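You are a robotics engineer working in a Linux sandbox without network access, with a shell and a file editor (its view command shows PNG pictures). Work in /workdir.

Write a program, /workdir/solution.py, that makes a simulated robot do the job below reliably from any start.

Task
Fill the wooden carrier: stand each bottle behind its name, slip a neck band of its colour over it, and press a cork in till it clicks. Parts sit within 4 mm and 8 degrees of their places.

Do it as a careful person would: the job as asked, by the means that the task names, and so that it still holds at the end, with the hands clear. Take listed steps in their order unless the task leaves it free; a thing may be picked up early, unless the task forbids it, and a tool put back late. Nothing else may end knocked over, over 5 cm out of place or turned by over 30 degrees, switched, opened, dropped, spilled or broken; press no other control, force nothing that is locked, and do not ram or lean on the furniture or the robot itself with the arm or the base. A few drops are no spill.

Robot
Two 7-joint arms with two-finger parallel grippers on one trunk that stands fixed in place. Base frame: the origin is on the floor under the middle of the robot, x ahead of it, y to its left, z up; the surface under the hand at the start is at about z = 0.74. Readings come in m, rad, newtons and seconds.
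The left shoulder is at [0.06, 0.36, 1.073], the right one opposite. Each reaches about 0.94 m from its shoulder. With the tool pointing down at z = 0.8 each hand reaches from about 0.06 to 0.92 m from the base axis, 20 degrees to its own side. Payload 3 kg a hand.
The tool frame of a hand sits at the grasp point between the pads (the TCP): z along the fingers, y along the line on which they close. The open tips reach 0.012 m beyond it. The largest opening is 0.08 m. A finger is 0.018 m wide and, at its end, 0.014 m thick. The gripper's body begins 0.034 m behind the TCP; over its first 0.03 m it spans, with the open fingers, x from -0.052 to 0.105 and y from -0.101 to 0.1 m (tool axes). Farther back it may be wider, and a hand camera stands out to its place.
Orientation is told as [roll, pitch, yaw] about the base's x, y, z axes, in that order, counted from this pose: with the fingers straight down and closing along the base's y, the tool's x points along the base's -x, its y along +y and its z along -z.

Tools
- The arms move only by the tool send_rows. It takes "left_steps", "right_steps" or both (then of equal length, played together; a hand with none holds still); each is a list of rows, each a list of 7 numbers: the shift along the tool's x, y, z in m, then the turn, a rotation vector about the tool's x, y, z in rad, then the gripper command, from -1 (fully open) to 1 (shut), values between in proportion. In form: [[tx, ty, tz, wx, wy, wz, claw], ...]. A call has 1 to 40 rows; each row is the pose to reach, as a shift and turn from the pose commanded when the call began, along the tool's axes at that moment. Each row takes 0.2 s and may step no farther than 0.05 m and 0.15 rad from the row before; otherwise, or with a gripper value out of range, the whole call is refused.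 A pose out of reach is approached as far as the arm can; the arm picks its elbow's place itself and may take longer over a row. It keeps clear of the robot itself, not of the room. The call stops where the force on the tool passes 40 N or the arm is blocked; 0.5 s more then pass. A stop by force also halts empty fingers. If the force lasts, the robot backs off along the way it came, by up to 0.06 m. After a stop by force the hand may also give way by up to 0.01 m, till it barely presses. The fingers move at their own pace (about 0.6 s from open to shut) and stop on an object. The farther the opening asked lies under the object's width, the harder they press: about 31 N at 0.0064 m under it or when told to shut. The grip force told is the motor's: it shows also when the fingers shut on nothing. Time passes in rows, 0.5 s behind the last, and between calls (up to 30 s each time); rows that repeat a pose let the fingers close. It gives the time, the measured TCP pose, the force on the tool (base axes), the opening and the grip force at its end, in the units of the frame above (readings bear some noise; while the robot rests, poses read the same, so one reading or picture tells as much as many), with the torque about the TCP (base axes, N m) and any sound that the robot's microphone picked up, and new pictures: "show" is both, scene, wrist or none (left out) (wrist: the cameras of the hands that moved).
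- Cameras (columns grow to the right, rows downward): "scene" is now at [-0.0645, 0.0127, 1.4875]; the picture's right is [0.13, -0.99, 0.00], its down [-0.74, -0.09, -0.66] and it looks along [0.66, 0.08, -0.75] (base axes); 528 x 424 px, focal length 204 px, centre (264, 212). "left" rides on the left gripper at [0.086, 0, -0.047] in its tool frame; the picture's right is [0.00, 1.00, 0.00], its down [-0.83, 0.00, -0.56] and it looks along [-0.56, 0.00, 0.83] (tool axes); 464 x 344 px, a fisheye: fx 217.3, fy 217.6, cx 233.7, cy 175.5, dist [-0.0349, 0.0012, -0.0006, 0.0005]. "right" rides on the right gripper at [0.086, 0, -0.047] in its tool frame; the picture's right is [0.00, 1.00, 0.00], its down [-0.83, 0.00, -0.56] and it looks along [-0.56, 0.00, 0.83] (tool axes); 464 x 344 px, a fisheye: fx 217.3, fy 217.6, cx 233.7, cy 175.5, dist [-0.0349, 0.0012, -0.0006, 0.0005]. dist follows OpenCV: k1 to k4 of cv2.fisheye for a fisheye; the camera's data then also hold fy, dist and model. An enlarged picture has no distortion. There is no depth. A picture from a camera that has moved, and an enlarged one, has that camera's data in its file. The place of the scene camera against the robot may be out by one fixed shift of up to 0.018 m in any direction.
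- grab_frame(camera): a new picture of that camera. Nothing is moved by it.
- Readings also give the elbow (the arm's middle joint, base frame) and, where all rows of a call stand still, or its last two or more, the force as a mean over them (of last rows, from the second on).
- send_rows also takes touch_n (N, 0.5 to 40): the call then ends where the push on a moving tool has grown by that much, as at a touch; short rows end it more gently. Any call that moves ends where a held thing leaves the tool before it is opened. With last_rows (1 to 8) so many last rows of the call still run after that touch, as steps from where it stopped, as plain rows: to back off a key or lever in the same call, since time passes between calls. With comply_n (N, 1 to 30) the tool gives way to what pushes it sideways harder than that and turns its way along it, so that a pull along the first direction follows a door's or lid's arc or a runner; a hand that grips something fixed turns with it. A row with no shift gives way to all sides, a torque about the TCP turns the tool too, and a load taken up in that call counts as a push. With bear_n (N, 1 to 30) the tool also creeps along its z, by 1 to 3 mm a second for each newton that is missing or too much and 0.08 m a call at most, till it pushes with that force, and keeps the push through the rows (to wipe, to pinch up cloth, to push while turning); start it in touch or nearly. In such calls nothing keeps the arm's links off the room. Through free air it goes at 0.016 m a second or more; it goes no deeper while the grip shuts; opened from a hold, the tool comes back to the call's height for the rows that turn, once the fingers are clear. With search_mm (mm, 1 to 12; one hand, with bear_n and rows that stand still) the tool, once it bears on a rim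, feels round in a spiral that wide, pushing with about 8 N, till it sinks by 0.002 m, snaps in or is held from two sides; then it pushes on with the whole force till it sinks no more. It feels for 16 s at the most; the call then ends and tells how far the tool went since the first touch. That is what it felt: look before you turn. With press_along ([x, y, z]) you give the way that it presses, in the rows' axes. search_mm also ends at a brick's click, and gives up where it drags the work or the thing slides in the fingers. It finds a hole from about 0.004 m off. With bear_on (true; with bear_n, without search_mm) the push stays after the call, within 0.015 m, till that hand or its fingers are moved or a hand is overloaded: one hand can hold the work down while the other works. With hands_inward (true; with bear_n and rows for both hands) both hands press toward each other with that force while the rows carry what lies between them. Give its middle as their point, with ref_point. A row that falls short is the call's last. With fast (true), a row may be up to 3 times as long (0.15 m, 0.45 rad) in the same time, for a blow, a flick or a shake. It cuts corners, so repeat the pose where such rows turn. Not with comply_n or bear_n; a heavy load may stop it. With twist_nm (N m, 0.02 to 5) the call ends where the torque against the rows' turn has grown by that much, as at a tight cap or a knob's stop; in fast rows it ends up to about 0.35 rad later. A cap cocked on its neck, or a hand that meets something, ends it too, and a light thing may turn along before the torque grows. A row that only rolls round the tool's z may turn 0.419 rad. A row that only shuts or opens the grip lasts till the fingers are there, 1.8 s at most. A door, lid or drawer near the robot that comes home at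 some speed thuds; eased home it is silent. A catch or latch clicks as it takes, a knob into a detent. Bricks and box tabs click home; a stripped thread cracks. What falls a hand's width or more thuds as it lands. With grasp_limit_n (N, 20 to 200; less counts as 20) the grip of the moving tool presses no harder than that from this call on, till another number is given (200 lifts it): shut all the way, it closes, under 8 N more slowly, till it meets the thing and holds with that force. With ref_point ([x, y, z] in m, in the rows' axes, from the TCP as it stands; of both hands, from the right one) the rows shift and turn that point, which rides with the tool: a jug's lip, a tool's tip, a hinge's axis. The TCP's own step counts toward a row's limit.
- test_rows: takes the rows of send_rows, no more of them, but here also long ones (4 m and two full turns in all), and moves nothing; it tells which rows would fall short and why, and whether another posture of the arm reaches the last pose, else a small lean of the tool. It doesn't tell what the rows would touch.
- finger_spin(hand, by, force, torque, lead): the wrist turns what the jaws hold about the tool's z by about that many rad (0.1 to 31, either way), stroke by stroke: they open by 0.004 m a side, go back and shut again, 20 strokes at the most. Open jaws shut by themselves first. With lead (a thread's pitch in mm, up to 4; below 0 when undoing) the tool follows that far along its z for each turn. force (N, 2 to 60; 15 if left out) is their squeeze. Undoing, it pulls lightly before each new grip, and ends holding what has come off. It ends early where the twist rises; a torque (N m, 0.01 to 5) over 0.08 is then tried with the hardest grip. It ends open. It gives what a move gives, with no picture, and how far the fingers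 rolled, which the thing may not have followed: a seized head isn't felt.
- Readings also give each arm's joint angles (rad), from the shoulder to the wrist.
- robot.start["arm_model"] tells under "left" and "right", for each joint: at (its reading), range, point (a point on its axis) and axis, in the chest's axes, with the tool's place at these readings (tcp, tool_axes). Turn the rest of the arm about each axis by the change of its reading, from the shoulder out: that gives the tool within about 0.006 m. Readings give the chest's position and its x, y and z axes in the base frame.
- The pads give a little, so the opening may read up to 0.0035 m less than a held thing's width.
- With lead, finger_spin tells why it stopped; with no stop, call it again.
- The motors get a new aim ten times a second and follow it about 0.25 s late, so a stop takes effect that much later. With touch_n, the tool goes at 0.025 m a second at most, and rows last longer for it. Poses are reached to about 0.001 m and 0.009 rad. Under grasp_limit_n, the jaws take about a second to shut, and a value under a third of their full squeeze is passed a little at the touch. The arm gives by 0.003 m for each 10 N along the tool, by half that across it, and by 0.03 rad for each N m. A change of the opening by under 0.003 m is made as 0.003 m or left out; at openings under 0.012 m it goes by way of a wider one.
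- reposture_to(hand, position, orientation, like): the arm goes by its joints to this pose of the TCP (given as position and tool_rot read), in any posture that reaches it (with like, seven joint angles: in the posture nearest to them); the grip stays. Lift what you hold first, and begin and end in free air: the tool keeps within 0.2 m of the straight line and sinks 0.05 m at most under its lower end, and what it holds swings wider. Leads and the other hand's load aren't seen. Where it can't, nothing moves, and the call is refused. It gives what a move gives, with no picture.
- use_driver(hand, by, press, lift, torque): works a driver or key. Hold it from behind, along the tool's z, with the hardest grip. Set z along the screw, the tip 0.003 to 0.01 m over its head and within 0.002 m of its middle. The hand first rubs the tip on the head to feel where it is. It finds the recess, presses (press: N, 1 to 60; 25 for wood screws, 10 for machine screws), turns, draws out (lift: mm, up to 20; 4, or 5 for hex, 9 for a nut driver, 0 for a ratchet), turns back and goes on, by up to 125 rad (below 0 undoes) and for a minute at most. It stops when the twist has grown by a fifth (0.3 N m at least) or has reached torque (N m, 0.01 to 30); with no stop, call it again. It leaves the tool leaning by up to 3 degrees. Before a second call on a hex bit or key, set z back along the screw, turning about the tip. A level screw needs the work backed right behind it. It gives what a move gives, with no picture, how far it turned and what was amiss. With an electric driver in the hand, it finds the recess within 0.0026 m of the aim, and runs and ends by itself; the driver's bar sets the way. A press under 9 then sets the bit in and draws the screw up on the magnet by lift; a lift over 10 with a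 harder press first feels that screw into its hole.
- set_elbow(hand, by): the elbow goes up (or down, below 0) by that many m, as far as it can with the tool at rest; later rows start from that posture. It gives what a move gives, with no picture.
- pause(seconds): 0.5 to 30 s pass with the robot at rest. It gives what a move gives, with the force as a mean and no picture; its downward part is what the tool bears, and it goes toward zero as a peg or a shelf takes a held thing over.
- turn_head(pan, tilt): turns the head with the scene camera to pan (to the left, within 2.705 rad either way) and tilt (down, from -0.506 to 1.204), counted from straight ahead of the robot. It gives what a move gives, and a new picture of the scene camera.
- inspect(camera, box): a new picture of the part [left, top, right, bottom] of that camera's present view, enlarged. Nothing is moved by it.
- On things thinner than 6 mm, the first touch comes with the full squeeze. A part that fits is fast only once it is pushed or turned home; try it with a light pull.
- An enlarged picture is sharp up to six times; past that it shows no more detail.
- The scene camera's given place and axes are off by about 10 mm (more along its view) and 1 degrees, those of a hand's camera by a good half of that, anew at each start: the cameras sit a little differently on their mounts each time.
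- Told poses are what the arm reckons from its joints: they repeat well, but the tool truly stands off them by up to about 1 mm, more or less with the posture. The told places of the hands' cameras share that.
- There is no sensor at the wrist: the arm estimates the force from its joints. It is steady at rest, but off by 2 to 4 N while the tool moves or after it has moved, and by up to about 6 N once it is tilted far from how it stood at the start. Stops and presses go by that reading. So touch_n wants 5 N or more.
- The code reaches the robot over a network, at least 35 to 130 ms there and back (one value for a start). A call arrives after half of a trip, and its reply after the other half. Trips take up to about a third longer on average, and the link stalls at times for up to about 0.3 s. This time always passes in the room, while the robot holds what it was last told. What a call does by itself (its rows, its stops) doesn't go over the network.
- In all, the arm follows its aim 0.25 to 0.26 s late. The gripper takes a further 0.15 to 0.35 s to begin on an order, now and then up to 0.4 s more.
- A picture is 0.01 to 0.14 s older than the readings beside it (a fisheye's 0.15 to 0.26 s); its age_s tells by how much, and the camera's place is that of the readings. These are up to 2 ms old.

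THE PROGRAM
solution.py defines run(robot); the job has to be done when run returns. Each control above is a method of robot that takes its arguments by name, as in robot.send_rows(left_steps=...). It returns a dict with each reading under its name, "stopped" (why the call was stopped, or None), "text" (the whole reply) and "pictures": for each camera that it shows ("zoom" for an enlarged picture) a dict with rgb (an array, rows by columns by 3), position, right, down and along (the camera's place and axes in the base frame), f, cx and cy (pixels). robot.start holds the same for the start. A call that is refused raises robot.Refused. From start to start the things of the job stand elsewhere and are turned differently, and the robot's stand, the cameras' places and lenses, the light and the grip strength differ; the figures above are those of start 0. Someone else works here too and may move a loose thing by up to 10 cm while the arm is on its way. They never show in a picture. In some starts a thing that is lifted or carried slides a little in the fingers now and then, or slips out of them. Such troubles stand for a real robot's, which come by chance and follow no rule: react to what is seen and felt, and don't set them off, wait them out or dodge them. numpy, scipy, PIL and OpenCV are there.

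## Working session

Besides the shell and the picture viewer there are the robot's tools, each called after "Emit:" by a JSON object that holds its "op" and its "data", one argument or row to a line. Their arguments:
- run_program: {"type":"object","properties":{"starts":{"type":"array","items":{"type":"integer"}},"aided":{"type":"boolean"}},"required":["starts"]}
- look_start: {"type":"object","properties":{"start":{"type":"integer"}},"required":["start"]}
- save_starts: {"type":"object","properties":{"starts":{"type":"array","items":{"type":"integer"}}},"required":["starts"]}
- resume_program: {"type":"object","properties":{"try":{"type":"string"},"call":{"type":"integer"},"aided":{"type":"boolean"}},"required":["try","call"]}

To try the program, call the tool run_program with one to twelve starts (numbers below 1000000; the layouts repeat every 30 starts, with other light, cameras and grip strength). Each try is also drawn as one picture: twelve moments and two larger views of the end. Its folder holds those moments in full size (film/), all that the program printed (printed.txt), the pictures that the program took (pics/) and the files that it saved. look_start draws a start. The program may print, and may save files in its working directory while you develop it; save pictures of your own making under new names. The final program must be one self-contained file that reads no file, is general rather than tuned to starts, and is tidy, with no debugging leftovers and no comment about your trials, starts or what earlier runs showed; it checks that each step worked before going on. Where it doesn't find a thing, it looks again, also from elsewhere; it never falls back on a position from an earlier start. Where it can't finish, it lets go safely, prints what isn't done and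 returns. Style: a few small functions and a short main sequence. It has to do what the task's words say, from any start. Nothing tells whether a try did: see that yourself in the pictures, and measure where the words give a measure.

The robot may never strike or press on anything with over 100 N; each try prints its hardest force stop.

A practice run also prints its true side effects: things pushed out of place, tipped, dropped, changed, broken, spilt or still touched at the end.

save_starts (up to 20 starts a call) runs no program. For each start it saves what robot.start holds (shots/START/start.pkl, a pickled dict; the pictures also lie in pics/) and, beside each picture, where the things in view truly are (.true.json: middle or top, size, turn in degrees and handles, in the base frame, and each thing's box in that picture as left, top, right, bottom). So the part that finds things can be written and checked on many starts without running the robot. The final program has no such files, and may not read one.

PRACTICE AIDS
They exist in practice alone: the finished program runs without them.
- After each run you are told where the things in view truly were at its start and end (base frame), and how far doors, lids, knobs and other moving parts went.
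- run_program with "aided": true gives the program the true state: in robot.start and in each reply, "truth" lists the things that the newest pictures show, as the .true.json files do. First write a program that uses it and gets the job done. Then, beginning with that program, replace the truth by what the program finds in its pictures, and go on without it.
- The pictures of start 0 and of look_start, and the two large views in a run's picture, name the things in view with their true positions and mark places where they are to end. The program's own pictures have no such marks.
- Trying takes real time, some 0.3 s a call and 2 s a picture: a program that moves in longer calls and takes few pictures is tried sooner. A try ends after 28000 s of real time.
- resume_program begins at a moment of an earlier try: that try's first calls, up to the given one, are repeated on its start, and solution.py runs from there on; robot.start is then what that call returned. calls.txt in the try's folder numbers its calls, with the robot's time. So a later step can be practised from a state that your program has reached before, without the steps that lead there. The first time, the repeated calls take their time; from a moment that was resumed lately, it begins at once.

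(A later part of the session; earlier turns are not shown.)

```bash
cd /workdir; cat src/a_model.py src/b_vision.py
```

```text
"""Fill the wooden carrier: six bottles, then their neck bands, then the corks.

Everything is found with the two hand cameras, which are first calibrated on the
carrier's holes. Lengths are in metres and angles in radians, in the base frame.
"""
from contextlib import suppress
from copy import copy
from dataclasses import astuple, dataclass, replace
from itertools import permutations, product

import cv2
import numpy as np
from scipy.spatial.transform import Rotation

# ---------------------------------------------------------------- the things

UP = np.array([0.0, 0.0, 1.0])
TABLE = 0.74
DECK = TABLE + 0.047                # top of the carrier
FLOOR = TABLE + 0.011               # where a bottle stands in the carrier
MOUTH = FLOOR + 0.1205              # top of a bottle in the carrier
RACK_TOP = TABLE + 0.021
HOLE_RADIUS, HOLE_PITCH = 0.02265, 0.068
CARRIER_HALF, RACK_HALF, CARD_HALF = (0.078, 0.118), (0.0535, 0.0825), 0.21
COLOURS = ("red", "yellow", "green")

# Ranges of hue (degrees), saturation and brightness, with the table as grey 1.
PAINTS = {
    "red": ((8, 40), (0.15, 9), (0.15, 9)),
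    "yellow": ((63, 95), (0.23, 9), (0.4, 9)),
    "green": ((112, 178), (0.15, 9), (0.25, 9)),
    "cork": ((57, 75), (0.085, 0.235), (0.75, 9)),
    "plug": ((53, 62), (0.19, 0.34), (0.6, 9)),
    "wood": ((55, 65), (0.215, 0.345), (1.0, 9)),
    "rack": ((42, 55), (0.19, 0.40), (0.45, 1.2)),
    "white": ((-200, 200), (-1, 0.075), (1.5, 9)),
}


@dataclass(frozen=True)
class Kind:
    """A solid of revolution. Profiles are lists of (radius, height over the foot) in mm."""
    name: str
    radius: float
    width: float        # thickness between the fingers
    grip: float         # height of the grasp point over the foot
    side_grip: float    # the same, when it lies on its side
    entry: float        # z of the foot where it meets its place
    seat: float         # z of the foot when it is home
    rests: tuple        # tilts in which it can rest on the table
    leans: tuple        # tilts in which it may be let go, best first
    body: tuple         # profile that the hand keeps clear of
    rims: tuple         # profile whose edges are measured
    patches: tuple      # (profile, whether it shows the paint) of its silhouette, bottom first

    @property
    def opening(self):
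        """Of the fingers, to go around it."""
        return self.width + 0.016

    def foot_height(self, tilt):
        """Of the foot's middle over the part's lowest point, at that tilt."""
        return max(radius * np.sin(tilt) - height * np.cos(tilt) for radius, height in self.body) / 1000


BOTTLE = Kind("bottle", 0.0223, width=0.022, grip=0.105, side_grip=0.1, entry=DECK, seat=FLOOR,
              rests=(0, np.pi / 2), leans=(0, np.pi / 2),
              body=((22.3, 0), (22.3, 25), (22.3, 50), (22.3, 76), (16, 89), (12, 105), (12, 120.5)),
              rims=((22.3, 32), (22.3, 66)),
              patches=((((19, 3), (19, 32)), 0), (((22.3, 32), (22.3, 39)), 1), (((22.3, 39), (22.3, 59)), 0),
                       (((22.3, 59), (22.3, 66)), 1), (((22.3, 66), (11, 96)), 0),
                       (((17, 66), (17, 73), (9, 86)), 1)))
BAND = Kind("band", 0.017, width=0.033, grip=0.016, side_grip=0.008, entry=MOUTH, seat=FLOOR + 0.088,
            rests=(0, np.pi / 2), leans=(0, 0.6, np.pi / 2),
            body=((17, 0), (17, 16)),
            rims=((16.2, 0), (16.9, 1), (16.9, 15), (16.2, 16)),
            patches=((((16.9, 0), (16.9, 16)), 1), (((12.8, 16),), 0)))
CORK = Kind("cork", 0.015, width=0.029, grip=0.024, side_grip=0.022, entry=MOUTH, seat=FLOOR + 0.105,
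            rests=(0, 1.15, np.pi / 2, np.pi), leans=(0, 1.15, 1.75, np.pi),
            body=((7, 0), (15, 17), (15, 28)),
            rims=((14.4, 16), (15, 17), (15, 26), (14.4, 27.4), (13, 28)),
            patches=((((7, 0), (8.2, 16)), 0), (((15, 16), (15, 26), (13, 28)), 1)))


@dataclass(eq=False)
class Part:
    """A bottle, band or cork, with a score from 0 to 1 for how well it was seen."""
    kind: Kind
    paint: str
    foot: np.ndarray
    axis: np.ndarray
    score: float = 0.0

    def at(self, height):
        return self.foot + height * self.axis

    @property
    def standing(self):
        return self.axis[2] > 0.9

    @property
    def level(self):
        """The z of what it rests on."""
        return self.foot[2] - self.kind.foot_height(np.arccos(np.clip(self.axis[2], -1, 1)))

    @property
    def middle(self):
        """The middle of its coloured portion."""
        return self.at(np.mean([z for _, z in self.kind.patches[-1][0] + self.kind.rims]) / 1000)


@dataclass
class Frame:
    """Place and turn of something that stands flat on the table."""
    x: float
    y: float
    yaw: float

    def at(self, ahead, left, z):
        return spin(self.yaw) @ [ahead, left, z] + [self.x, self.y, 0]

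    def local(self, points):
        return (points - np.array([self.x, self.y, 0])) @ spin(self.yaw)

    def covers(self, point, half, ahead=0.0):
        """Whether the point lies over a rectangle of these half sides, centred so far ahead."""
        return np.all(np.abs(self.local(point)[:2] - [ahead, 0]) < half)


SLOTS = [(row, column) for row in (0.5, -0.5) for column in (-1, 0, 1)]     # rear row first


def slot_point(carrier, slot, z):
    return carrier.at(slot[0] * HOLE_PITCH, slot[1] * HOLE_PITCH, z)


def slot_name(slot):
    return f"{'rear' if slot[0] > 0 else 'front'} {('right', 'middle', 'left')[slot[1] + 1]}"


# ---------------------------------------------------------------- geometry

def unit(vectors):
    return vectors / np.maximum(np.linalg.norm(vectors, axis=-1, keepdims=True), 1e-9)


def turn(rotation_vector):
    return Rotation.from_rotvec(rotation_vector).as_matrix()


def spin(yaw):
    return turn(np.multiply.outer(yaw, UP))


def across(axis):
    """Two unit vectors square to the axis and to each other."""
    first = unit(np.cross(axis, np.eye(3)[np.argmin(np.abs(axis))]))
    return np.array([first, np.cross(axis, first)])


def circles(foot, axis, profile, count=72):
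    """Points on the circles of a profile, and their outward directions."""
    angles = np.linspace(0, 2 * np.pi, count, endpoint=False)
    radial = np.c_[np.cos(angles), np.sin(angles)] @ across(axis)
    points = [foot + (radius * radial + height * axis) / 1000 for radius, height in profile]
    return np.vstack(points), np.tile(radial, (len(profile), 1))


def fill_hull(canvas, pixels, value):
    corners = cv2.convexHull(np.round(np.clip(pixels, -2000, 2000) * 16).astype(np.int32))
    cv2.fillConvexPoly(canvas, corners, value, shift=4)


# ---------------------------------------------------------------- seeing

# How far a fit may shift (x, y, z) and turn (about x, y, z) a part.
ON_TABLE = (0.005, 0.005, 1e-6, 1e-6, 1e-6, 1e-6)
ROLLING = (0.005, 0.005, 1e-6, 1e-6, 1e-6, 0.2)
IN_HOLE = (0.001, 0.001, 1e-6, 1e-6, 1e-6, 1e-6)
ON_NECK = (0.001, 0.001, 0.002, 1e-6, 1e-6, 1e-6)
IN_HAND = (0.001, 0.001, 0.0005, 0.005, 0.01, 1e-6)
SLID = (0.0003, 0.001, 0.003, 0.005, 0.01, 1e-6)
SIDEWAYS = (1e-6, 0.003, 1e-6, 1e-6, 1e-6, 1e-6)
TURNED = (0.005, 0.001, 0.005, 0.01, 0.15, 1e-6)
HEADINGS = np.radians(np.arange(0, 360, 22.5))
SURE = 0.55                         # a part with a lower score is only a guess


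def score_of(part):
    return part.score


def table_grey(rgb):
    """The table's colour: the median of the picture's colourless pixels."""
    pixels, grey = rgb[::4, ::4].reshape(-1, 3) + 1.0, np.ones(3)
    pixels = pixels[pixels.mean(axis=1) > 0.45 * np.median(pixels)]
    for spread in (0.3, 0.15, 0.08):
        even = pixels / grey
        plain = np.ptp(even, axis=1) < spread * even.mean(axis=1)
        grey = np.median(pixels[plain], axis=0) if plain.any() else grey
    return grey


def balanced(rgb, grey):
    """The picture with the table as grey 1. What an overexposure has cut off is put back: in the
    proportions of cork, wood and yellow paint or, where all of a pixel is cut off, as white."""
    red, green, blue = np.moveaxis(rgb / grey, 2, 0)
    cut = np.cumprod(rgb > 250, axis=2)
    green = np.maximum(green, cut[..., 1] * np.minimum(1.42 * blue, green + 3 * (green - blue)))
    red = np.maximum(red, cut[..., 0] * np.minimum(1.37 * green, green + 0.75 * (green - blue)))
    return np.where(cut[..., 2:], max(2, 255 / grey.min()), np.dstack([red, green, blue])).astype(np.float32)


class View:
    """An enlarged picture, white-balanced, with its camera."""

    def __init__(self, picture, grey, mount):
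        self.picture, self.paints = picture, {}
        self.strip = np.inf     # edges count only this near to y = 0
        self.rgb = cv2.GaussianBlur(balanced(picture["rgb"], grey), (0, 0), 0.9)
        self.f, self.centre = picture["f"], np.array([picture["cx"], picture["cy"]]) - 0.5
        self.correct(mount)

    def correct(self, mount):
        """Applies the mount's error: a shift and a turn, in the camera's axes."""
        told = np.array([self.picture[name] for name in ("right", "down", "along")]).T
        told = Rotation.from_matrix(told).as_matrix()
        self.eye = self.picture["position"] + told @ mount[:3]
        self.axes = told @ turn(mount[3:])

    def pixels(self, points):
        local = (points - self.eye) @ self.axes
        return local[..., :2] / np.maximum(local[..., 2:], 1e-3) * self.f + self.centre

    def sees(self, points, margin=0):
        pixels = self.pixels(points)
        return np.all((pixels > margin) & (pixels < np.array(self.rgb.shape[1::-1]) - 1 - margin), axis=-1)

    def toward(self, point, z):
        """Where the line of sight through a point has the height z."""
        return self.eye + (point - self.eye) * (z - self.eye[2]) / (point[2] - self.eye[2])

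    def sample(self, image, points):
        """The image's values at a two-dimensional array of points."""
        return cv2.remap(image, self.pixels(points).astype(np.float32), None, cv2.INTER_LINEAR)

    def paint(self, name):
        """For each pixel, how surely it has this paint, from 0 to 1."""
        if name not in self.paints:
            red, green, blue = np.moveaxis(self.rgb / (self.rgb.sum(axis=2, keepdims=True) + 1e-3), 2, 0)
            u, v = red - green, (red + green) / 2 - blue
            values = np.degrees(np.arctan2(v, u)), np.hypot(u, v), self.rgb.max(axis=2)
            margins = [np.minimum(value - low, high - value) / soft
                       for value, (low, high), soft in zip(values, PAINTS[name], (3, 0.04, 0.25))]
            self.paints[name] = np.clip(0.5 + np.min(margins, axis=0), 0, 1).astype(np.float32)
        return self.paints[name]


def locate(views, paint, z, stencil, size, beyond=0.3):
    """Finds a flat pattern at height z, beyond that x. The stencil gives, for points in the pattern's
    own axes, 1 where the paint belongs, -1 where it does not, else 0. Returns (Frame, score)."""
    step, corner = 0.002, np.array([beyond, -0.8])
    grid = np.moveaxis(np.mgrid[0:450, 0:800], 0, -1) * step + corner
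    grid = np.dstack([grid, np.full(grid.shape[:2], z)])
    plan = sum(view.sample(view.paint(paint), grid) for view in views)
    plan = (plan / np.maximum(sum(view.sees(grid) for view in views), 1)).astype(np.float32)
    half = round(size / step)
    cells = np.moveaxis(np.mgrid[-half:half + 1, -half:half + 1], 0, -1) * step

    def trial(yaw):
        signs = stencil(*np.moveaxis(cells @ spin(yaw)[:2, :2], -1, 0))
        weights = (signs > 0) / np.sum(signs > 0) - (signs < 0) / np.sum(signs < 0)
        _, score, _, (column, row) = cv2.minMaxLoc(cv2.filter2D(plan, -1, weights.astype(np.float32)))
        return Frame(*grid[row, column, :2], yaw), score

    rough = max(map(trial, np.radians(np.arange(-40, 41, 5))), key=lambda found: found[1])[0]
    return max(map(trial, rough.yaw + np.radians(np.arange(-3, 4))), key=lambda found: found[1])


def carrier_stencil(a, b):
    hole = np.min([np.hypot(a - row * HOLE_PITCH, b - column * HOLE_PITCH) for row, column in SLOTS], axis=0)
    beyond = np.maximum(np.abs(a) - CARRIER_HALF[0], np.abs(b) - CARRIER_HALF[1])
    return np.where((hole < HOLE_RADIUS) | ((beyond > 0) & (beyond < 0.012)), -1, beyond < 0)


def rack_stencil(a, b):
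    beyond = np.maximum(np.abs(a) - RACK_HALF[0], np.abs(b) - RACK_HALF[1])
    return np.where(beyond < 0, 1, -1 * (beyond < 0.012))


def card_stencil(a, b):
    """The white strip along the card's lower edge."""
    beyond = np.maximum(-a, np.abs(b) - CARD_HALF)
    return np.where(beyond < 0, 1, -1 * (beyond < 0.015)) * (a < 0.015)


def slide(view, part, span):
    """Slides the part's silhouette over the picture, by up to span either way.
    Returns the part where it fits best, with that score."""
    step, middle = part.kind.radius / 16, part.middle
    sight = middle - view.eye
    plane = across(unit(sight))
    half, room = (48 if part.kind is BOTTLE else 32), round(span / step)
    stencil = np.full((2 * half + 1,) * 2, 2, np.uint8)
    for profile, weight in part.kind.patches[::1 if part.axis @ sight < 0 else -1]:
        rays = circles(part.foot, part.axis, profile, 24)[0] - view.eye
        fill_hull(stencil, rays @ plane.T * (sight @ sight / (rays @ sight))[:, None] / step + half, weight)
    inside, halo = stencil == 1, (cv2.erode(stencil, np.ones((9, 9))) < 2) & (stencil == 2)
    weights = (inside / max(inside.sum(), 1) - halo / max(halo.sum(), 1)).astype(np.float32)
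    offsets = np.arange(-half - room, half + room + 1) * step
    grid = middle + offsets[None, :, None] * plane[0] + offsets[:, None, None] * plane[1]
    scores = cv2.matchTemplate(view.sample(view.paint(part.paint), grid), weights, cv2.TM_CCORR)
    _, score, _, best = cv2.minMaxLoc(scores)
    return replace(part, foot=part.foot + (np.array(best) - room) * step @ plane, score=score)


def in_line(view, part, point):
    """The part, shifted level until the camera has its middle in line with the point."""
    return replace(part, foot=part.foot + view.toward(point, part.middle[2]) - part.middle)


def proven(view, part, sigmas=ON_TABLE):
    """The part fitted to its edges, scored by these and by its silhouette."""
    starts = [part]
    if part.kind is BOTTLE and part.standing:          # its two rims look much alike
        away = unit((part.foot - view.eye) * [1, 1, 0])
        starts += [replace(part, foot=part.foot + shift * away) for shift in (-0.008, 0.008, 0.016)]
    fits = [refine(view, start, sigmas) for start in starts]
    fits = [replace(fit, score=np.sqrt(max(slide(view, fit, 0).score, 0) * fit.score)) for fit in fits]
    return max(fits, key=score_of)


def identify(view, paint, point, level):
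    """The part resting at that level that best explains a coloured spot: upright, unless a fallen
    one fits better."""
    def trial(kind, tilt, heading=0.0):
        part = Part(kind, paint, (level + kind.foot_height(tilt)) * UP, spin(heading) @ [np.sin(tilt), 0, np.cos(tilt)])
        found = slide(view, in_line(view, part, point), 1.2 * kind.radius)
        return replace(in_line(view, part, found.middle), score=found.score)

    def plausible(part):
        return part.kind is not CORK or view.sample(view.paint("plug"), part.at(0.002)[None, None]).item() > 0.4

    kinds = [CORK] if paint == "cork" else [BOTTLE, BAND]
    standing = max((proven(view, trial(kind, 0)) for kind in kinds), key=score_of)
    if standing.score > 0.75:
        return standing
    fallen = []
    for kind, tilt in ((kind, tilt) for kind in kinds for tilt in kind.rests[1:]):
        trials = [trial(kind, tilt, heading) for heading in (HEADINGS if tilt < np.pi else [0])]
        fallen += [proven(view, part, ROLLING) for part in sorted(filter(plausible, trials), key=score_of)[-2:]]
    fallen = [part for part in fallen if part.score > max(standing.score + 0.1, 0.62) and plausible(part)]
    return max(fallen, key=score_of, default=standing)


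def explain(view, paint, point, levels_at):
    """The likeliest part in line with the point, as a list of one or none. A cork may also have
    come to rest on the carrier or the rack, but has to show more clearly there."""
    found = []
    for level in (TABLE, RACK_TOP, DECK) if paint == "cork" else (TABLE,):
        if level in levels_at(view.toward(point, max(level + 0.02, DECK))):
            part = identify(view, paint, point, level)
            if level in levels_at(part.middle):
                found.append(replace(part, score=part.score - 0.1 * (level > TABLE)))
    return sorted(found, key=score_of)[-1:]


def find_parts(view, hidden, levels_at):
    """The loose parts in the picture. The hulls of the hidden point sets are passed over."""
    parts, depth = [], abs((view.eye[2] - TABLE) / view.axes[2, 2])
    for paint in COLOURS + ("cork",):
        spots = view.paint(paint).copy()
        for points in hidden:
            fill_hull(spots, view.pixels(points), 0)
        spots = cv2.GaussianBlur(spots, (0, 0), 0.011 * view.f / depth)
        for row, column in np.argwhere((spots >= cv2.dilate(spots, np.ones((15, 15)))) & (spots > 0.2))[:30]:
            point = view.eye + view.axes @ np.r_[((column, row) - view.centre) / view.f, 1]
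            parts += explain(view, paint, point, levels_at)
    return [part for part in parts
            if part.score > 0.4 and view.sees(circles(part.foot, part.axis, part.kind.rims)[0]).all()]


def edge_gaps(view, paint, points, tangents, outward, reach):
    """Seeks the paint's edge across a curve. Returns the directions searched, the distances
    from the curve to the edge, and the edge's strength."""
    normals = unit(np.cross(tangents, points - view.eye))
    normals *= np.sign(np.sum(normals * outward, axis=1, keepdims=True))
    step = 0.6 * np.linalg.norm(points.sum(axis=0) / max(len(points), 1) - view.eye) / view.f
    count = int(reach / step) + 6
    offsets = np.arange(-count, count + 1) * step
    lines = points[:, None] + offsets[:, None] * normals[:, None]
    rgb, inside = view.sample(view.rgb, lines), view.sample(view.paint(paint), lines)
    contrast = np.linalg.norm(rgb[:, 6:-4] - rgb[:, 4:-6], axis=2)
    strength = contrast * inside[:, :-10] * (1 - 0.6 * inside[:, 10:]) * view.sees(points, 6)[:, None]
    rows, best = np.arange(len(points)), np.clip(strength.argmax(axis=1), 1, strength.shape[1] - 2)
    around = np.clip(best[:, None] + np.arange(-3, 4), 0, contrast.shape[1] - 1)
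    weights = contrast[rows[:, None], around] ** 4 + 1e-12
    gaps = offsets[5] + step * np.sum(weights * around, axis=1) / weights.sum(axis=1)
    return normals, gaps, strength[rows, best]


def part_edges(view, part, reach):
    """A bottle shows the near halves of its label's rims, anything else its outline."""
    points, radial = circles(part.foot, part.axis, part.kind.rims, 120)
    outward = points - part.at(np.mean(part.kind.rims, axis=0)[1] / 1000)
    if part.kind is BOTTLE:
        facing = np.sum(radial * unit(view.eye - points), axis=1)
        if abs(part.foot[2] - FLOOR) < 0.002 and part.axis[2] > 0.99:
            facing[points[:, 2] < DECK] = -1
        shown = facing >= min(0.03, facing.max())
        outward = np.outer(outward @ part.axis, part.axis)
    else:
        shown = cv2.convexHull(view.pixels(points).astype(np.float32), returnPoints=False).ravel()
    points, tangents, outward = points[shown], np.cross(part.axis, radial[shown]), outward[shown]
    free = np.abs(points[:, 1]) <= max(view.strip, np.abs(points[:, 1]).min())
    return (points[free], *edge_gaps(view, part.paint, points[free], tangents[free], outward[free], reach))


def hole_edges(view, centre, reach):
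    points, radial = circles(centre, UP, [(HOLE_RADIUS * 1000, 0)], 60)
    return (points, *edge_gaps(view, "wood", points, np.cross(UP, radial), -radial, reach))


def robust_step(slopes, gaps, strength, reach, sigmas, drift=0.0):
    """The change of the unknowns that closes most gaps. Sigmas tell how far each unknown may be
    from its first guess, drift how far it has gone already."""
    trust, sigmas = np.minimum(strength / 0.08, 1) ** 2, np.asarray(sigmas, float)
    scaled, change = slopes * sigmas, np.zeros(len(sigmas))
    for width in reach * np.array([1, 0.5, 0.3, 0.2, 0.2]):
        weights = trust / (1 + ((gaps - slopes @ change) / width) ** 2) ** 2 / 0.001 ** 2
        change = sigmas * np.linalg.solve(scaled.T * weights @ scaled + np.eye(len(sigmas)),
                                          scaled.T * weights @ gaps - drift / sigmas)
    return change


def support(gaps, strength):
    """The share of a curve that lies on a clear edge."""
    return np.mean((np.abs(gaps) < 0.0007) & (strength > 0.04))


def refine(view, part, sigmas, pivot=0.0):
    """Fits a part to its edges. Sigmas are for its shift and for its turn about the point at
    the height pivot. The score of the result is its support."""
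    drift = np.zeros(6)
    for reach in (0.004, 0.0025, 0.0015, 0.001):
        points, normals, gaps, strength = part_edges(view, part, reach)
        slopes = np.c_[normals, np.cross(points - part.at(pivot), normals)]
        change = robust_step(slopes, gaps, strength, reach, sigmas, drift)
        axis, drift = turn(change[3:]) @ part.axis, drift + change
        part = replace(part, foot=part.at(pivot) + change[:3] - pivot * axis, axis=axis,
                       score=support(gaps - slopes @ change, strength))
    return part


def calibrate(views, carrier):
    """Fits the camera's mount and the empty carrier's place together, on the rims of the holes.
    Returns (mount, carrier, support)."""
    mount, sigmas = np.zeros(6), [0.005] * 3 + [0.01] * 3 + [0.02, 0.02, 0.1]
    for reach in (0.012, 0.008, 0.004, 0.002, 0.001, 0.001):
        found = []
        for view, slot in product(views, SLOTS):
            view.correct(mount)
            points, normals, gaps, strength = hole_edges(view, slot_point(carrier, slot, DECK), reach)
            found.append(np.c_[-normals @ view.axes, -np.cross(points - view.eye, normals) @ view.axes,
                               carrier_slopes(carrier, points, normals), gaps, strength])
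        *slopes, gaps, strength = np.vstack(found).T
        change = robust_step(np.transpose(slopes), gaps, strength, reach, sigmas, np.r_[mount, 0, 0, 0])
        mount, carrier = mount + change[:6], Frame(*change[6:] + [carrier.x, carrier.y, carrier.yaw])
    for view in views:
        view.correct(mount)
    return mount, carrier, support(gaps, strength)


def track_carrier(view, carrier, bottles):
    """Fits the carrier's place to its empty holes and to the bottles (by slot) in the others.
    Returns it with the support of the two clearest slots."""
    def edges(slot, reach):
        if slot in bottles:
            return part_edges(view, replace(bottles[slot], foot=slot_point(carrier, slot, FLOOR)), reach)
        return hole_edges(view, slot_point(carrier, slot, DECK), reach)

    drift = np.zeros(3)
    for reach in (0.005, 0.003, 0.0015, 0.001):
        points, normals, gaps, strength = map(np.concatenate, zip(*[edges(slot, reach) for slot in SLOTS]))
        slopes = carrier_slopes(carrier, points, normals)
        change = robust_step(slopes, gaps, strength, reach, (0.003, 0.003, 0.01), drift)
        carrier, drift = Frame(*change + astuple(carrier)), drift + change
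    return carrier, np.mean(sorted(support(*edges(slot, 0.001)[2:]) for slot in SLOTS)[-2:])


def carrier_slopes(carrier, points, normals):
    """How the carrier's x, y and yaw move its points along their normals."""
    return np.c_[normals[:, :2], np.cross(points - carrier.at(0, 0, 0), normals)[:, 2]]
```

```bash
cd /workdir; cat src/c_arm.py src/d_plan.py
```

```text
# ---------------------------------------------------------------- moving

DOWN = np.diag([-1.0, 1.0, -1.0])                   # the tool pointing down
CAMERA = np.array([0.086, 0, -0.047])               # in the tool's axes
CAMERA_AXES = np.array([[0, 1, 0], [-0.827, 0, -0.562], [-0.562, 0, 0.827]])
FULL_OPENING = 0.08
REACH = 0.716                                       # from shoulder to wrist
CLEAR = MOUTH + 0.035                               # what travels stays above this


class Setback(Exception):
    """A step did not work; the part is tried again from a fresh look."""


def attitude(yaw, tilt, roll=0.0):
    """The tool turned by yaw, its fingers leaning that way by tilt and sideways by roll."""
    return Rotation.from_euler("ZXY", np.stack(np.broadcast_arrays(yaw, roll, -tilt), -1)).as_matrix() @ DOWN


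class Arm:
    """One arm with its gripper and camera. A pose is (position, rotation matrix)."""

    def __init__(self, robot, side):
        self.robot, self.side, self.sign = robot, side, 1 if side == "left" else -1
        self.reading, self.opening = robot.start, FULL_OPENING
        self.shoulder = np.array(robot.start["chest position"]) + [0.06, 0.36 * self.sign, 0]
        self.parking = np.array([0.38, 0.47 * self.sign, 1.12])
        self.mount, self.grey = np.zeros(6), None
        self.held = None        # the part in the fingers, in the tool's axes
        self.failed = []        # grasps that did not work

    @property
    def pose(self):
        rotation = Rotation.from_euler("xyz", self.reading[self.side + "_tool_rot"]).as_matrix()
        return np.array(self.reading[self.side + "_position"]), rotation @ DOWN

    @property
    def width(self):
        return self.reading[self.side + "_width"]

    @property
    def wound_up(self):
        """Whether the first and third joints have drifted against each other, as they do on round trips."""
        return abs(self.reading[self.side + "_joint angles"][2]) > 1.3

    def bearing(self, position):
        return np.arctan2(position[..., 1] - self.shoulder[1], position[..., 0] - self.shoulder[0])

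    def twist(self, position, rotation):
        """The tool's yaw against the arm's bearing, counted as the last joint allows it."""
        middle = -0.78 * self.sign
        yaw = np.arctan2(-rotation[..., 0, 1], rotation[..., 1, 1])
        return (yaw - self.bearing(position) - middle + np.pi) % (2 * np.pi) - np.pi + middle

    def wrist(self, position, rotation):
        """The vector from the shoulder to the wrist."""
        along = rotation[..., 2]
        flange = position - 0.207 * along - self.shoulder
        return flange - 0.088 * unit(flange - along * np.sum(flange * along, axis=-1, keepdims=True))

    def reachable(self, position, rotation):
        """The pose, drawn in level toward the shoulder as far as the arm's length asks."""
        for _ in range(3):
            wrist = self.wrist(position, rotation)
            position = position - max(np.linalg.norm(wrist) - REACH, 0) * unit(wrist * [1, 1, 0])
        return position, rotation

    def line(self, start, goal, step):
        """Poses from start to goal that never twist the last joint through its stop."""
        yaws = [self.twist(*pose) + self.bearing(pose[0]) for pose in (start, goal)]
        first, last = spin(-yaws[0]) @ start[1], spin(-yaws[1]) @ goal[1]
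        lean, swing = Rotation.from_matrix(first.T @ last).as_rotvec(), yaws[1] - yaws[0]
        count = int(max(np.linalg.norm(goal[0] - start[0]) / step, (abs(swing) + np.linalg.norm(lean)) / 0.13)) + 1
        return [self.reachable(start[0] + share * (goal[0] - start[0]),
                               spin(yaws[0] + share * swing) @ first @ turn(share * lean))
                for share in np.arange(1, count + 1) / count]

    def send(self, rows, **options):
        claw = 1 - 2 * self.opening / FULL_OPENING
        rows = [[*map(float, row), float(claw)] for row in rows]
        self.reading = self.robot.send_rows(**{self.side + "_steps": rows}, **options)

    def move(self, *goals, step=0.04, settle=0, touch=None):
        """Goes through the goals. With touch it ends at a push of so many newtons and tells
        whether it did; without, any stop is a setback."""
        poses = [self.pose]
        for goal in goals:
            poses += self.line(poses[-1], goal, step)
            poses += poses[-1:] * (settle if goal is goals[-1] else 1)
        for first in range(1, len(poses), 40):
            position, rotation = self.pose
            self.send([np.r_[(place - position) @ rotation, Rotation.from_matrix(rotation.T @ turned).as_rotvec()]
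                       for place, turned in poses[first:first + 40]], **({"touch_n": touch} if touch else {}))
            if self.reading["stopped"] and touch:
                return True
            if self.reading["stopped"] or np.linalg.norm(self.pose[0] - poses[:first + 40][-1][0]) > 0.006:
                raise Setback(self.reading["stopped"] or f"the {self.side} arm fell short of its goal")
        return False

    def travel(self, goal, hanging=0.02, settle=3):
        """Goes up, across and down, so that what hangs so far under the hand clears everything."""
        position, rotation = self.pose
        height = CLEAR + max(hanging, 0.1 * max(-rotation[2, 0], -goal[1][2, 0]))
        above = [(np.r_[place[:2], max(place[2], height)], turned) for place, turned in (self.pose, goal)]
        self.move(*above, goal, settle=settle)

    def rise(self, z, settle=0):
        position, rotation = self.pose
        self.move((np.r_[position[:2], max(z, position[2])], rotation), settle=settle)

    def set_fingers(self, opening):
        self.opening = opening
        self.send([np.zeros(6)])

    def park(self):
        """Goes out of the way and takes its first posture again."""
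        self.travel((self.parking, attitude(0, 0)), settle=0)
        with suppress(self.robot.Refused):
            self.reading = self.robot.reposture_to(
                hand=self.side, position=self.parking.tolist(), orientation=[0, 0, 0],
                like=self.robot.start[self.side + "_joint angles"])

    def vantage(self, point, distance, twist=0.0, tilt=0.0):
        """The pose from which the camera has the point in the middle of its picture."""
        rotation = attitude(self.bearing(point) + twist, tilt)
        return point - rotation @ (CAMERA + distance * CAMERA_AXES[2]), rotation

    def look(self, point, radius):
        """An enlarged picture of what lies within the radius of the point."""
        position, rotation = self.pose
        local = CAMERA_AXES @ ((point - position) @ rotation - CAMERA)
        distance = np.linalg.norm(local)
        half, size = min(217 * np.arctan(radius / distance), 171), np.array([464, 344])
        middle = np.clip(size / 2 + 217 * np.arccos(local[2] / distance) * unit(local[:2]), half, size - half)
        reply = self.robot.inspect(camera=self.side, box=[*map(float, middle - half), *map(float, middle + half)])
        picture = reply["pictures"]["zoom"]
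        if self.grey is None:
            self.grey = table_grey(picture["rgb"])
        return View(picture, self.grey, self.mount)

    def visit(self, point, distance, radius, twist=0.0, tilt=0.0):
        self.travel(self.vantage(point, distance, twist, tilt))
        return self.look(point, radius)


# ---------------------------------------------------------------- planning

YAWS = np.radians(np.arange(0, 360, 7.5))
LINK_RADIUS = 0.058
RELAY = 5               # the cost of putting a part down to take it anew
TILTS = np.radians([0, 6, -6, 12, -12, 18, -18, 24, -24, 33, -33, 42, -42, 50, -50])


def in_tool(part, pose):
    return replace(part, foot=(part.foot - pose[0]) @ pose[1], axis=part.axis @ pose[1])


def in_base(held, pose):
    return replace(held, foot=pose[0] + pose[1] @ held.foot, axis=pose[1] @ held.axis)


def righted(held, rotation, tilt=0.0):
    """The tool's rotation, changed as little as will give the held part that tilt."""
    axis = rotation @ held.axis
    goal = np.cos(tilt) * UP + np.sin(tilt) * unit(axis * [1, 1, 0] + [1e-6, 0, 0])
    return Rotation.align_vectors([goal], [axis])[0].as_matrix() @ rotation


def hand_points(opening):
    """Points on the underside of the hand: fingers, body, camera and its line of sight."""
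    fingers = [(x, side * (opening / 2 + out), z) for x in (-0.0105, 0.0105) for side in (-1, 1)
               for out, z in ((0, 0.012), (0.014, 0.012), (0.021, -0.008), (0.026, -0.026))]
    palm = [(side * x, y, z) for x, z in ((0.019, -0.034), (0.028, -0.07), (0.044, -0.11)) for side in (-1, 1)
            for y in np.linspace(-0.101, 0.101, 13)]
    fittings = [(x, y, z) for y in (-0.016, 0.016) for x, z in
                ((-0.052, -0.045), (-0.052, -0.08), (0.05, -0.075), (0.069, -0.06), (0.089, -0.047), (0.107, -0.066))]
    return np.array([*fingers, *palm, *fittings, 0.4 * CAMERA, 0.6 * CAMERA])


def link_points(arm, positions, wrists, rotations):
    """The middles of balls of LINK_RADIUS that fill the hand's shaft, the wrist and the end of the forearm."""
    along = rotations[..., 2]
    ahead = unit(wrists)
    aside = unit(np.cross(ahead, along))
    steps = np.array(list(product((0, -0.04, -0.08, -0.12, -0.16), (-0.07, -0.035, 0, 0.035, 0.07))))
    forearm = arm.shoulder + wrists[:, None] + steps[:, :1] * ahead[:, None] + steps[:, 1:] * aside[:, None]
    shaft = positions[:, None] - np.c_[[0.16, 0.2, 0.24]] * along[:, None]
    return np.concatenate([shaft, forearm], axis=1)


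def block(frame, ahead, left, half, top, lean=0.0):
    """An obstacle is (x, y, yaw, half depth, half width, radius, top, lean of its faces)."""
    return *frame.at(ahead, left, 0)[:2], frame.yaw, *half, 0, top, lean


def columns(part):
    """The obstacles that a part makes."""
    slope = np.hypot(*part.axis[:2])
    return [(*part.at(height / 1000)[:2], 0, 0, 0, radius / 1000, part.at(height / 1000)[2] + slope * radius / 1000, 0)
            for radius, height in part.kind.body]


def clearance(points, obstacles):
    """The distance of each point from the nearest obstacle."""
    least = np.full(points.shape[:-1], 1.0)
    low, high = points.reshape(-1, 3).min(axis=0) - 0.1, points.reshape(-1, 3).max(axis=0) + 0.1
    for x, y, yaw, depth, width, radius, top, lean in obstacles:
        if depth or low[0] < x < high[0] and low[1] < y < high[1]:
            ahead, left, z = np.moveaxis(Frame(x, y, yaw).local(points), -1, 0)
            beside = np.hypot(np.maximum(np.abs(ahead - lean * (z - TABLE)) - depth, 0),
                              np.maximum(np.abs(left) - width, 0))
            least = np.minimum(least, np.hypot(np.maximum(beside - radius, 0), np.maximum(z - top, 0)))
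    return least


def easiest(arm, positions, rotations, opening, obstacles):
    """Of the given poses, the one with the best reach, twist and clearance: (cost, pose)."""
    twist, wrist = arm.twist(positions, rotations), arm.wrist(positions, rotations)
    length, outward = np.linalg.norm(wrist, axis=-1), np.sum(unit(wrist * [1, 1, 0]) * rotations[..., 2], axis=-1)
    able = (0.27 + 0.36 * outward < length) & (length < REACH) & (np.abs(twist + 0.78 * arm.sign) < 2.6)
    if not able.any():
        return np.inf, None
    positions, rotations = positions[able], rotations[able]
    points = positions[:, None] + hand_points(opening) @ rotations.transpose(0, 2, 1)
    room = np.minimum(clearance(points, obstacles).min(axis=1), points[..., 2].min(axis=1) - TABLE + 0.009)
    room = np.minimum(room, points[:, 16:, 2].min(axis=1) - TABLE)
    balls = link_points(arm, positions, wrist[able], rotations)
    room = np.minimum(room, clearance(balls, obstacles).min(axis=1) - LINK_RADIUS)
    from_other_hand = np.linalg.norm(positions[:, :2] - arm.parking[:2] * [1, -1], axis=1)
    costs = (0.3 * np.abs(twist[able]) + 60 * np.maximum(length[able] - REACH + 0.022, 0)
             + 60 * np.maximum(0.3 - from_other_hand, 0)
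             + 4 * np.maximum(1 - room / 0.016, 0) ** 2 + np.where(room < 0.002, np.inf, 0))
    for position, rotation in arm.failed:
        alike = np.sum(rotations * rotation, axis=(1, 2)) > 2.8
        costs += 2 * (alike & (np.linalg.norm(positions - position, axis=1) < 0.02))
    best = np.argmin(costs)
    return costs[best], (positions[best], rotations[best])


def grasps(part, tilt, cramped=False):
    """Sets of poses (positions, rotations) with the fingers closing across the part. Where it is
    cramped they are tried in finer steps, a little askew too, and with the fingertips only."""
    standing = part.axis[2] ** 2 > 0.9
    point = part.at(part.kind.grip if standing else part.kind.side_grip)
    point[2] = max(point[2], part.level + 0.0025 + 0.012 * np.cos(tilt) + 0.0105 * abs(np.sin(tilt)))
    if not standing:
        sets = attitude(np.arctan2(part.axis[1], part.axis[0]) + np.array([0, np.pi]), tilt)[:, None]
    elif cramped:
        sets = [attitude(*np.radians(list(product(range(0, 360, 3), np.degrees(tilt) + [-3, 0, 3], (-8, 0, 8)))).T)]
    else:
        sets = [attitude(YAWS, tilt)]
    return [(point - 0.006 * cramped * rotations[..., 2], rotations) for rotations in sets]


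def way_to_put(arm, held, foot, obstacles):
    """The best pose that has the held part upright with its foot at that point."""
    rotations = spin(YAWS) @ righted(held, DOWN)
    return easiest(arm, foot - rotations @ held.foot, rotations, held.kind.opening, obstacles)


def way_to_rest(arm, held, spot, obstacles):
    """The best pose that has the held part on the table at the spot, as near upright as it can be."""
    kind = held.kind
    for rank, tilt in enumerate(kind.leans, start=1):
        rotations = spin(YAWS) @ righted(held, DOWN, tilt)
        positions = spot + np.where(UP, kind.foot_height(tilt) - rotations @ held.foot, -rotations @ held.middle)
        cost, pose = easiest(arm, positions, rotations, kind.opening, obstacles)
        if cost < np.inf:
            break
    return cost + RELAY * rank, pose
```

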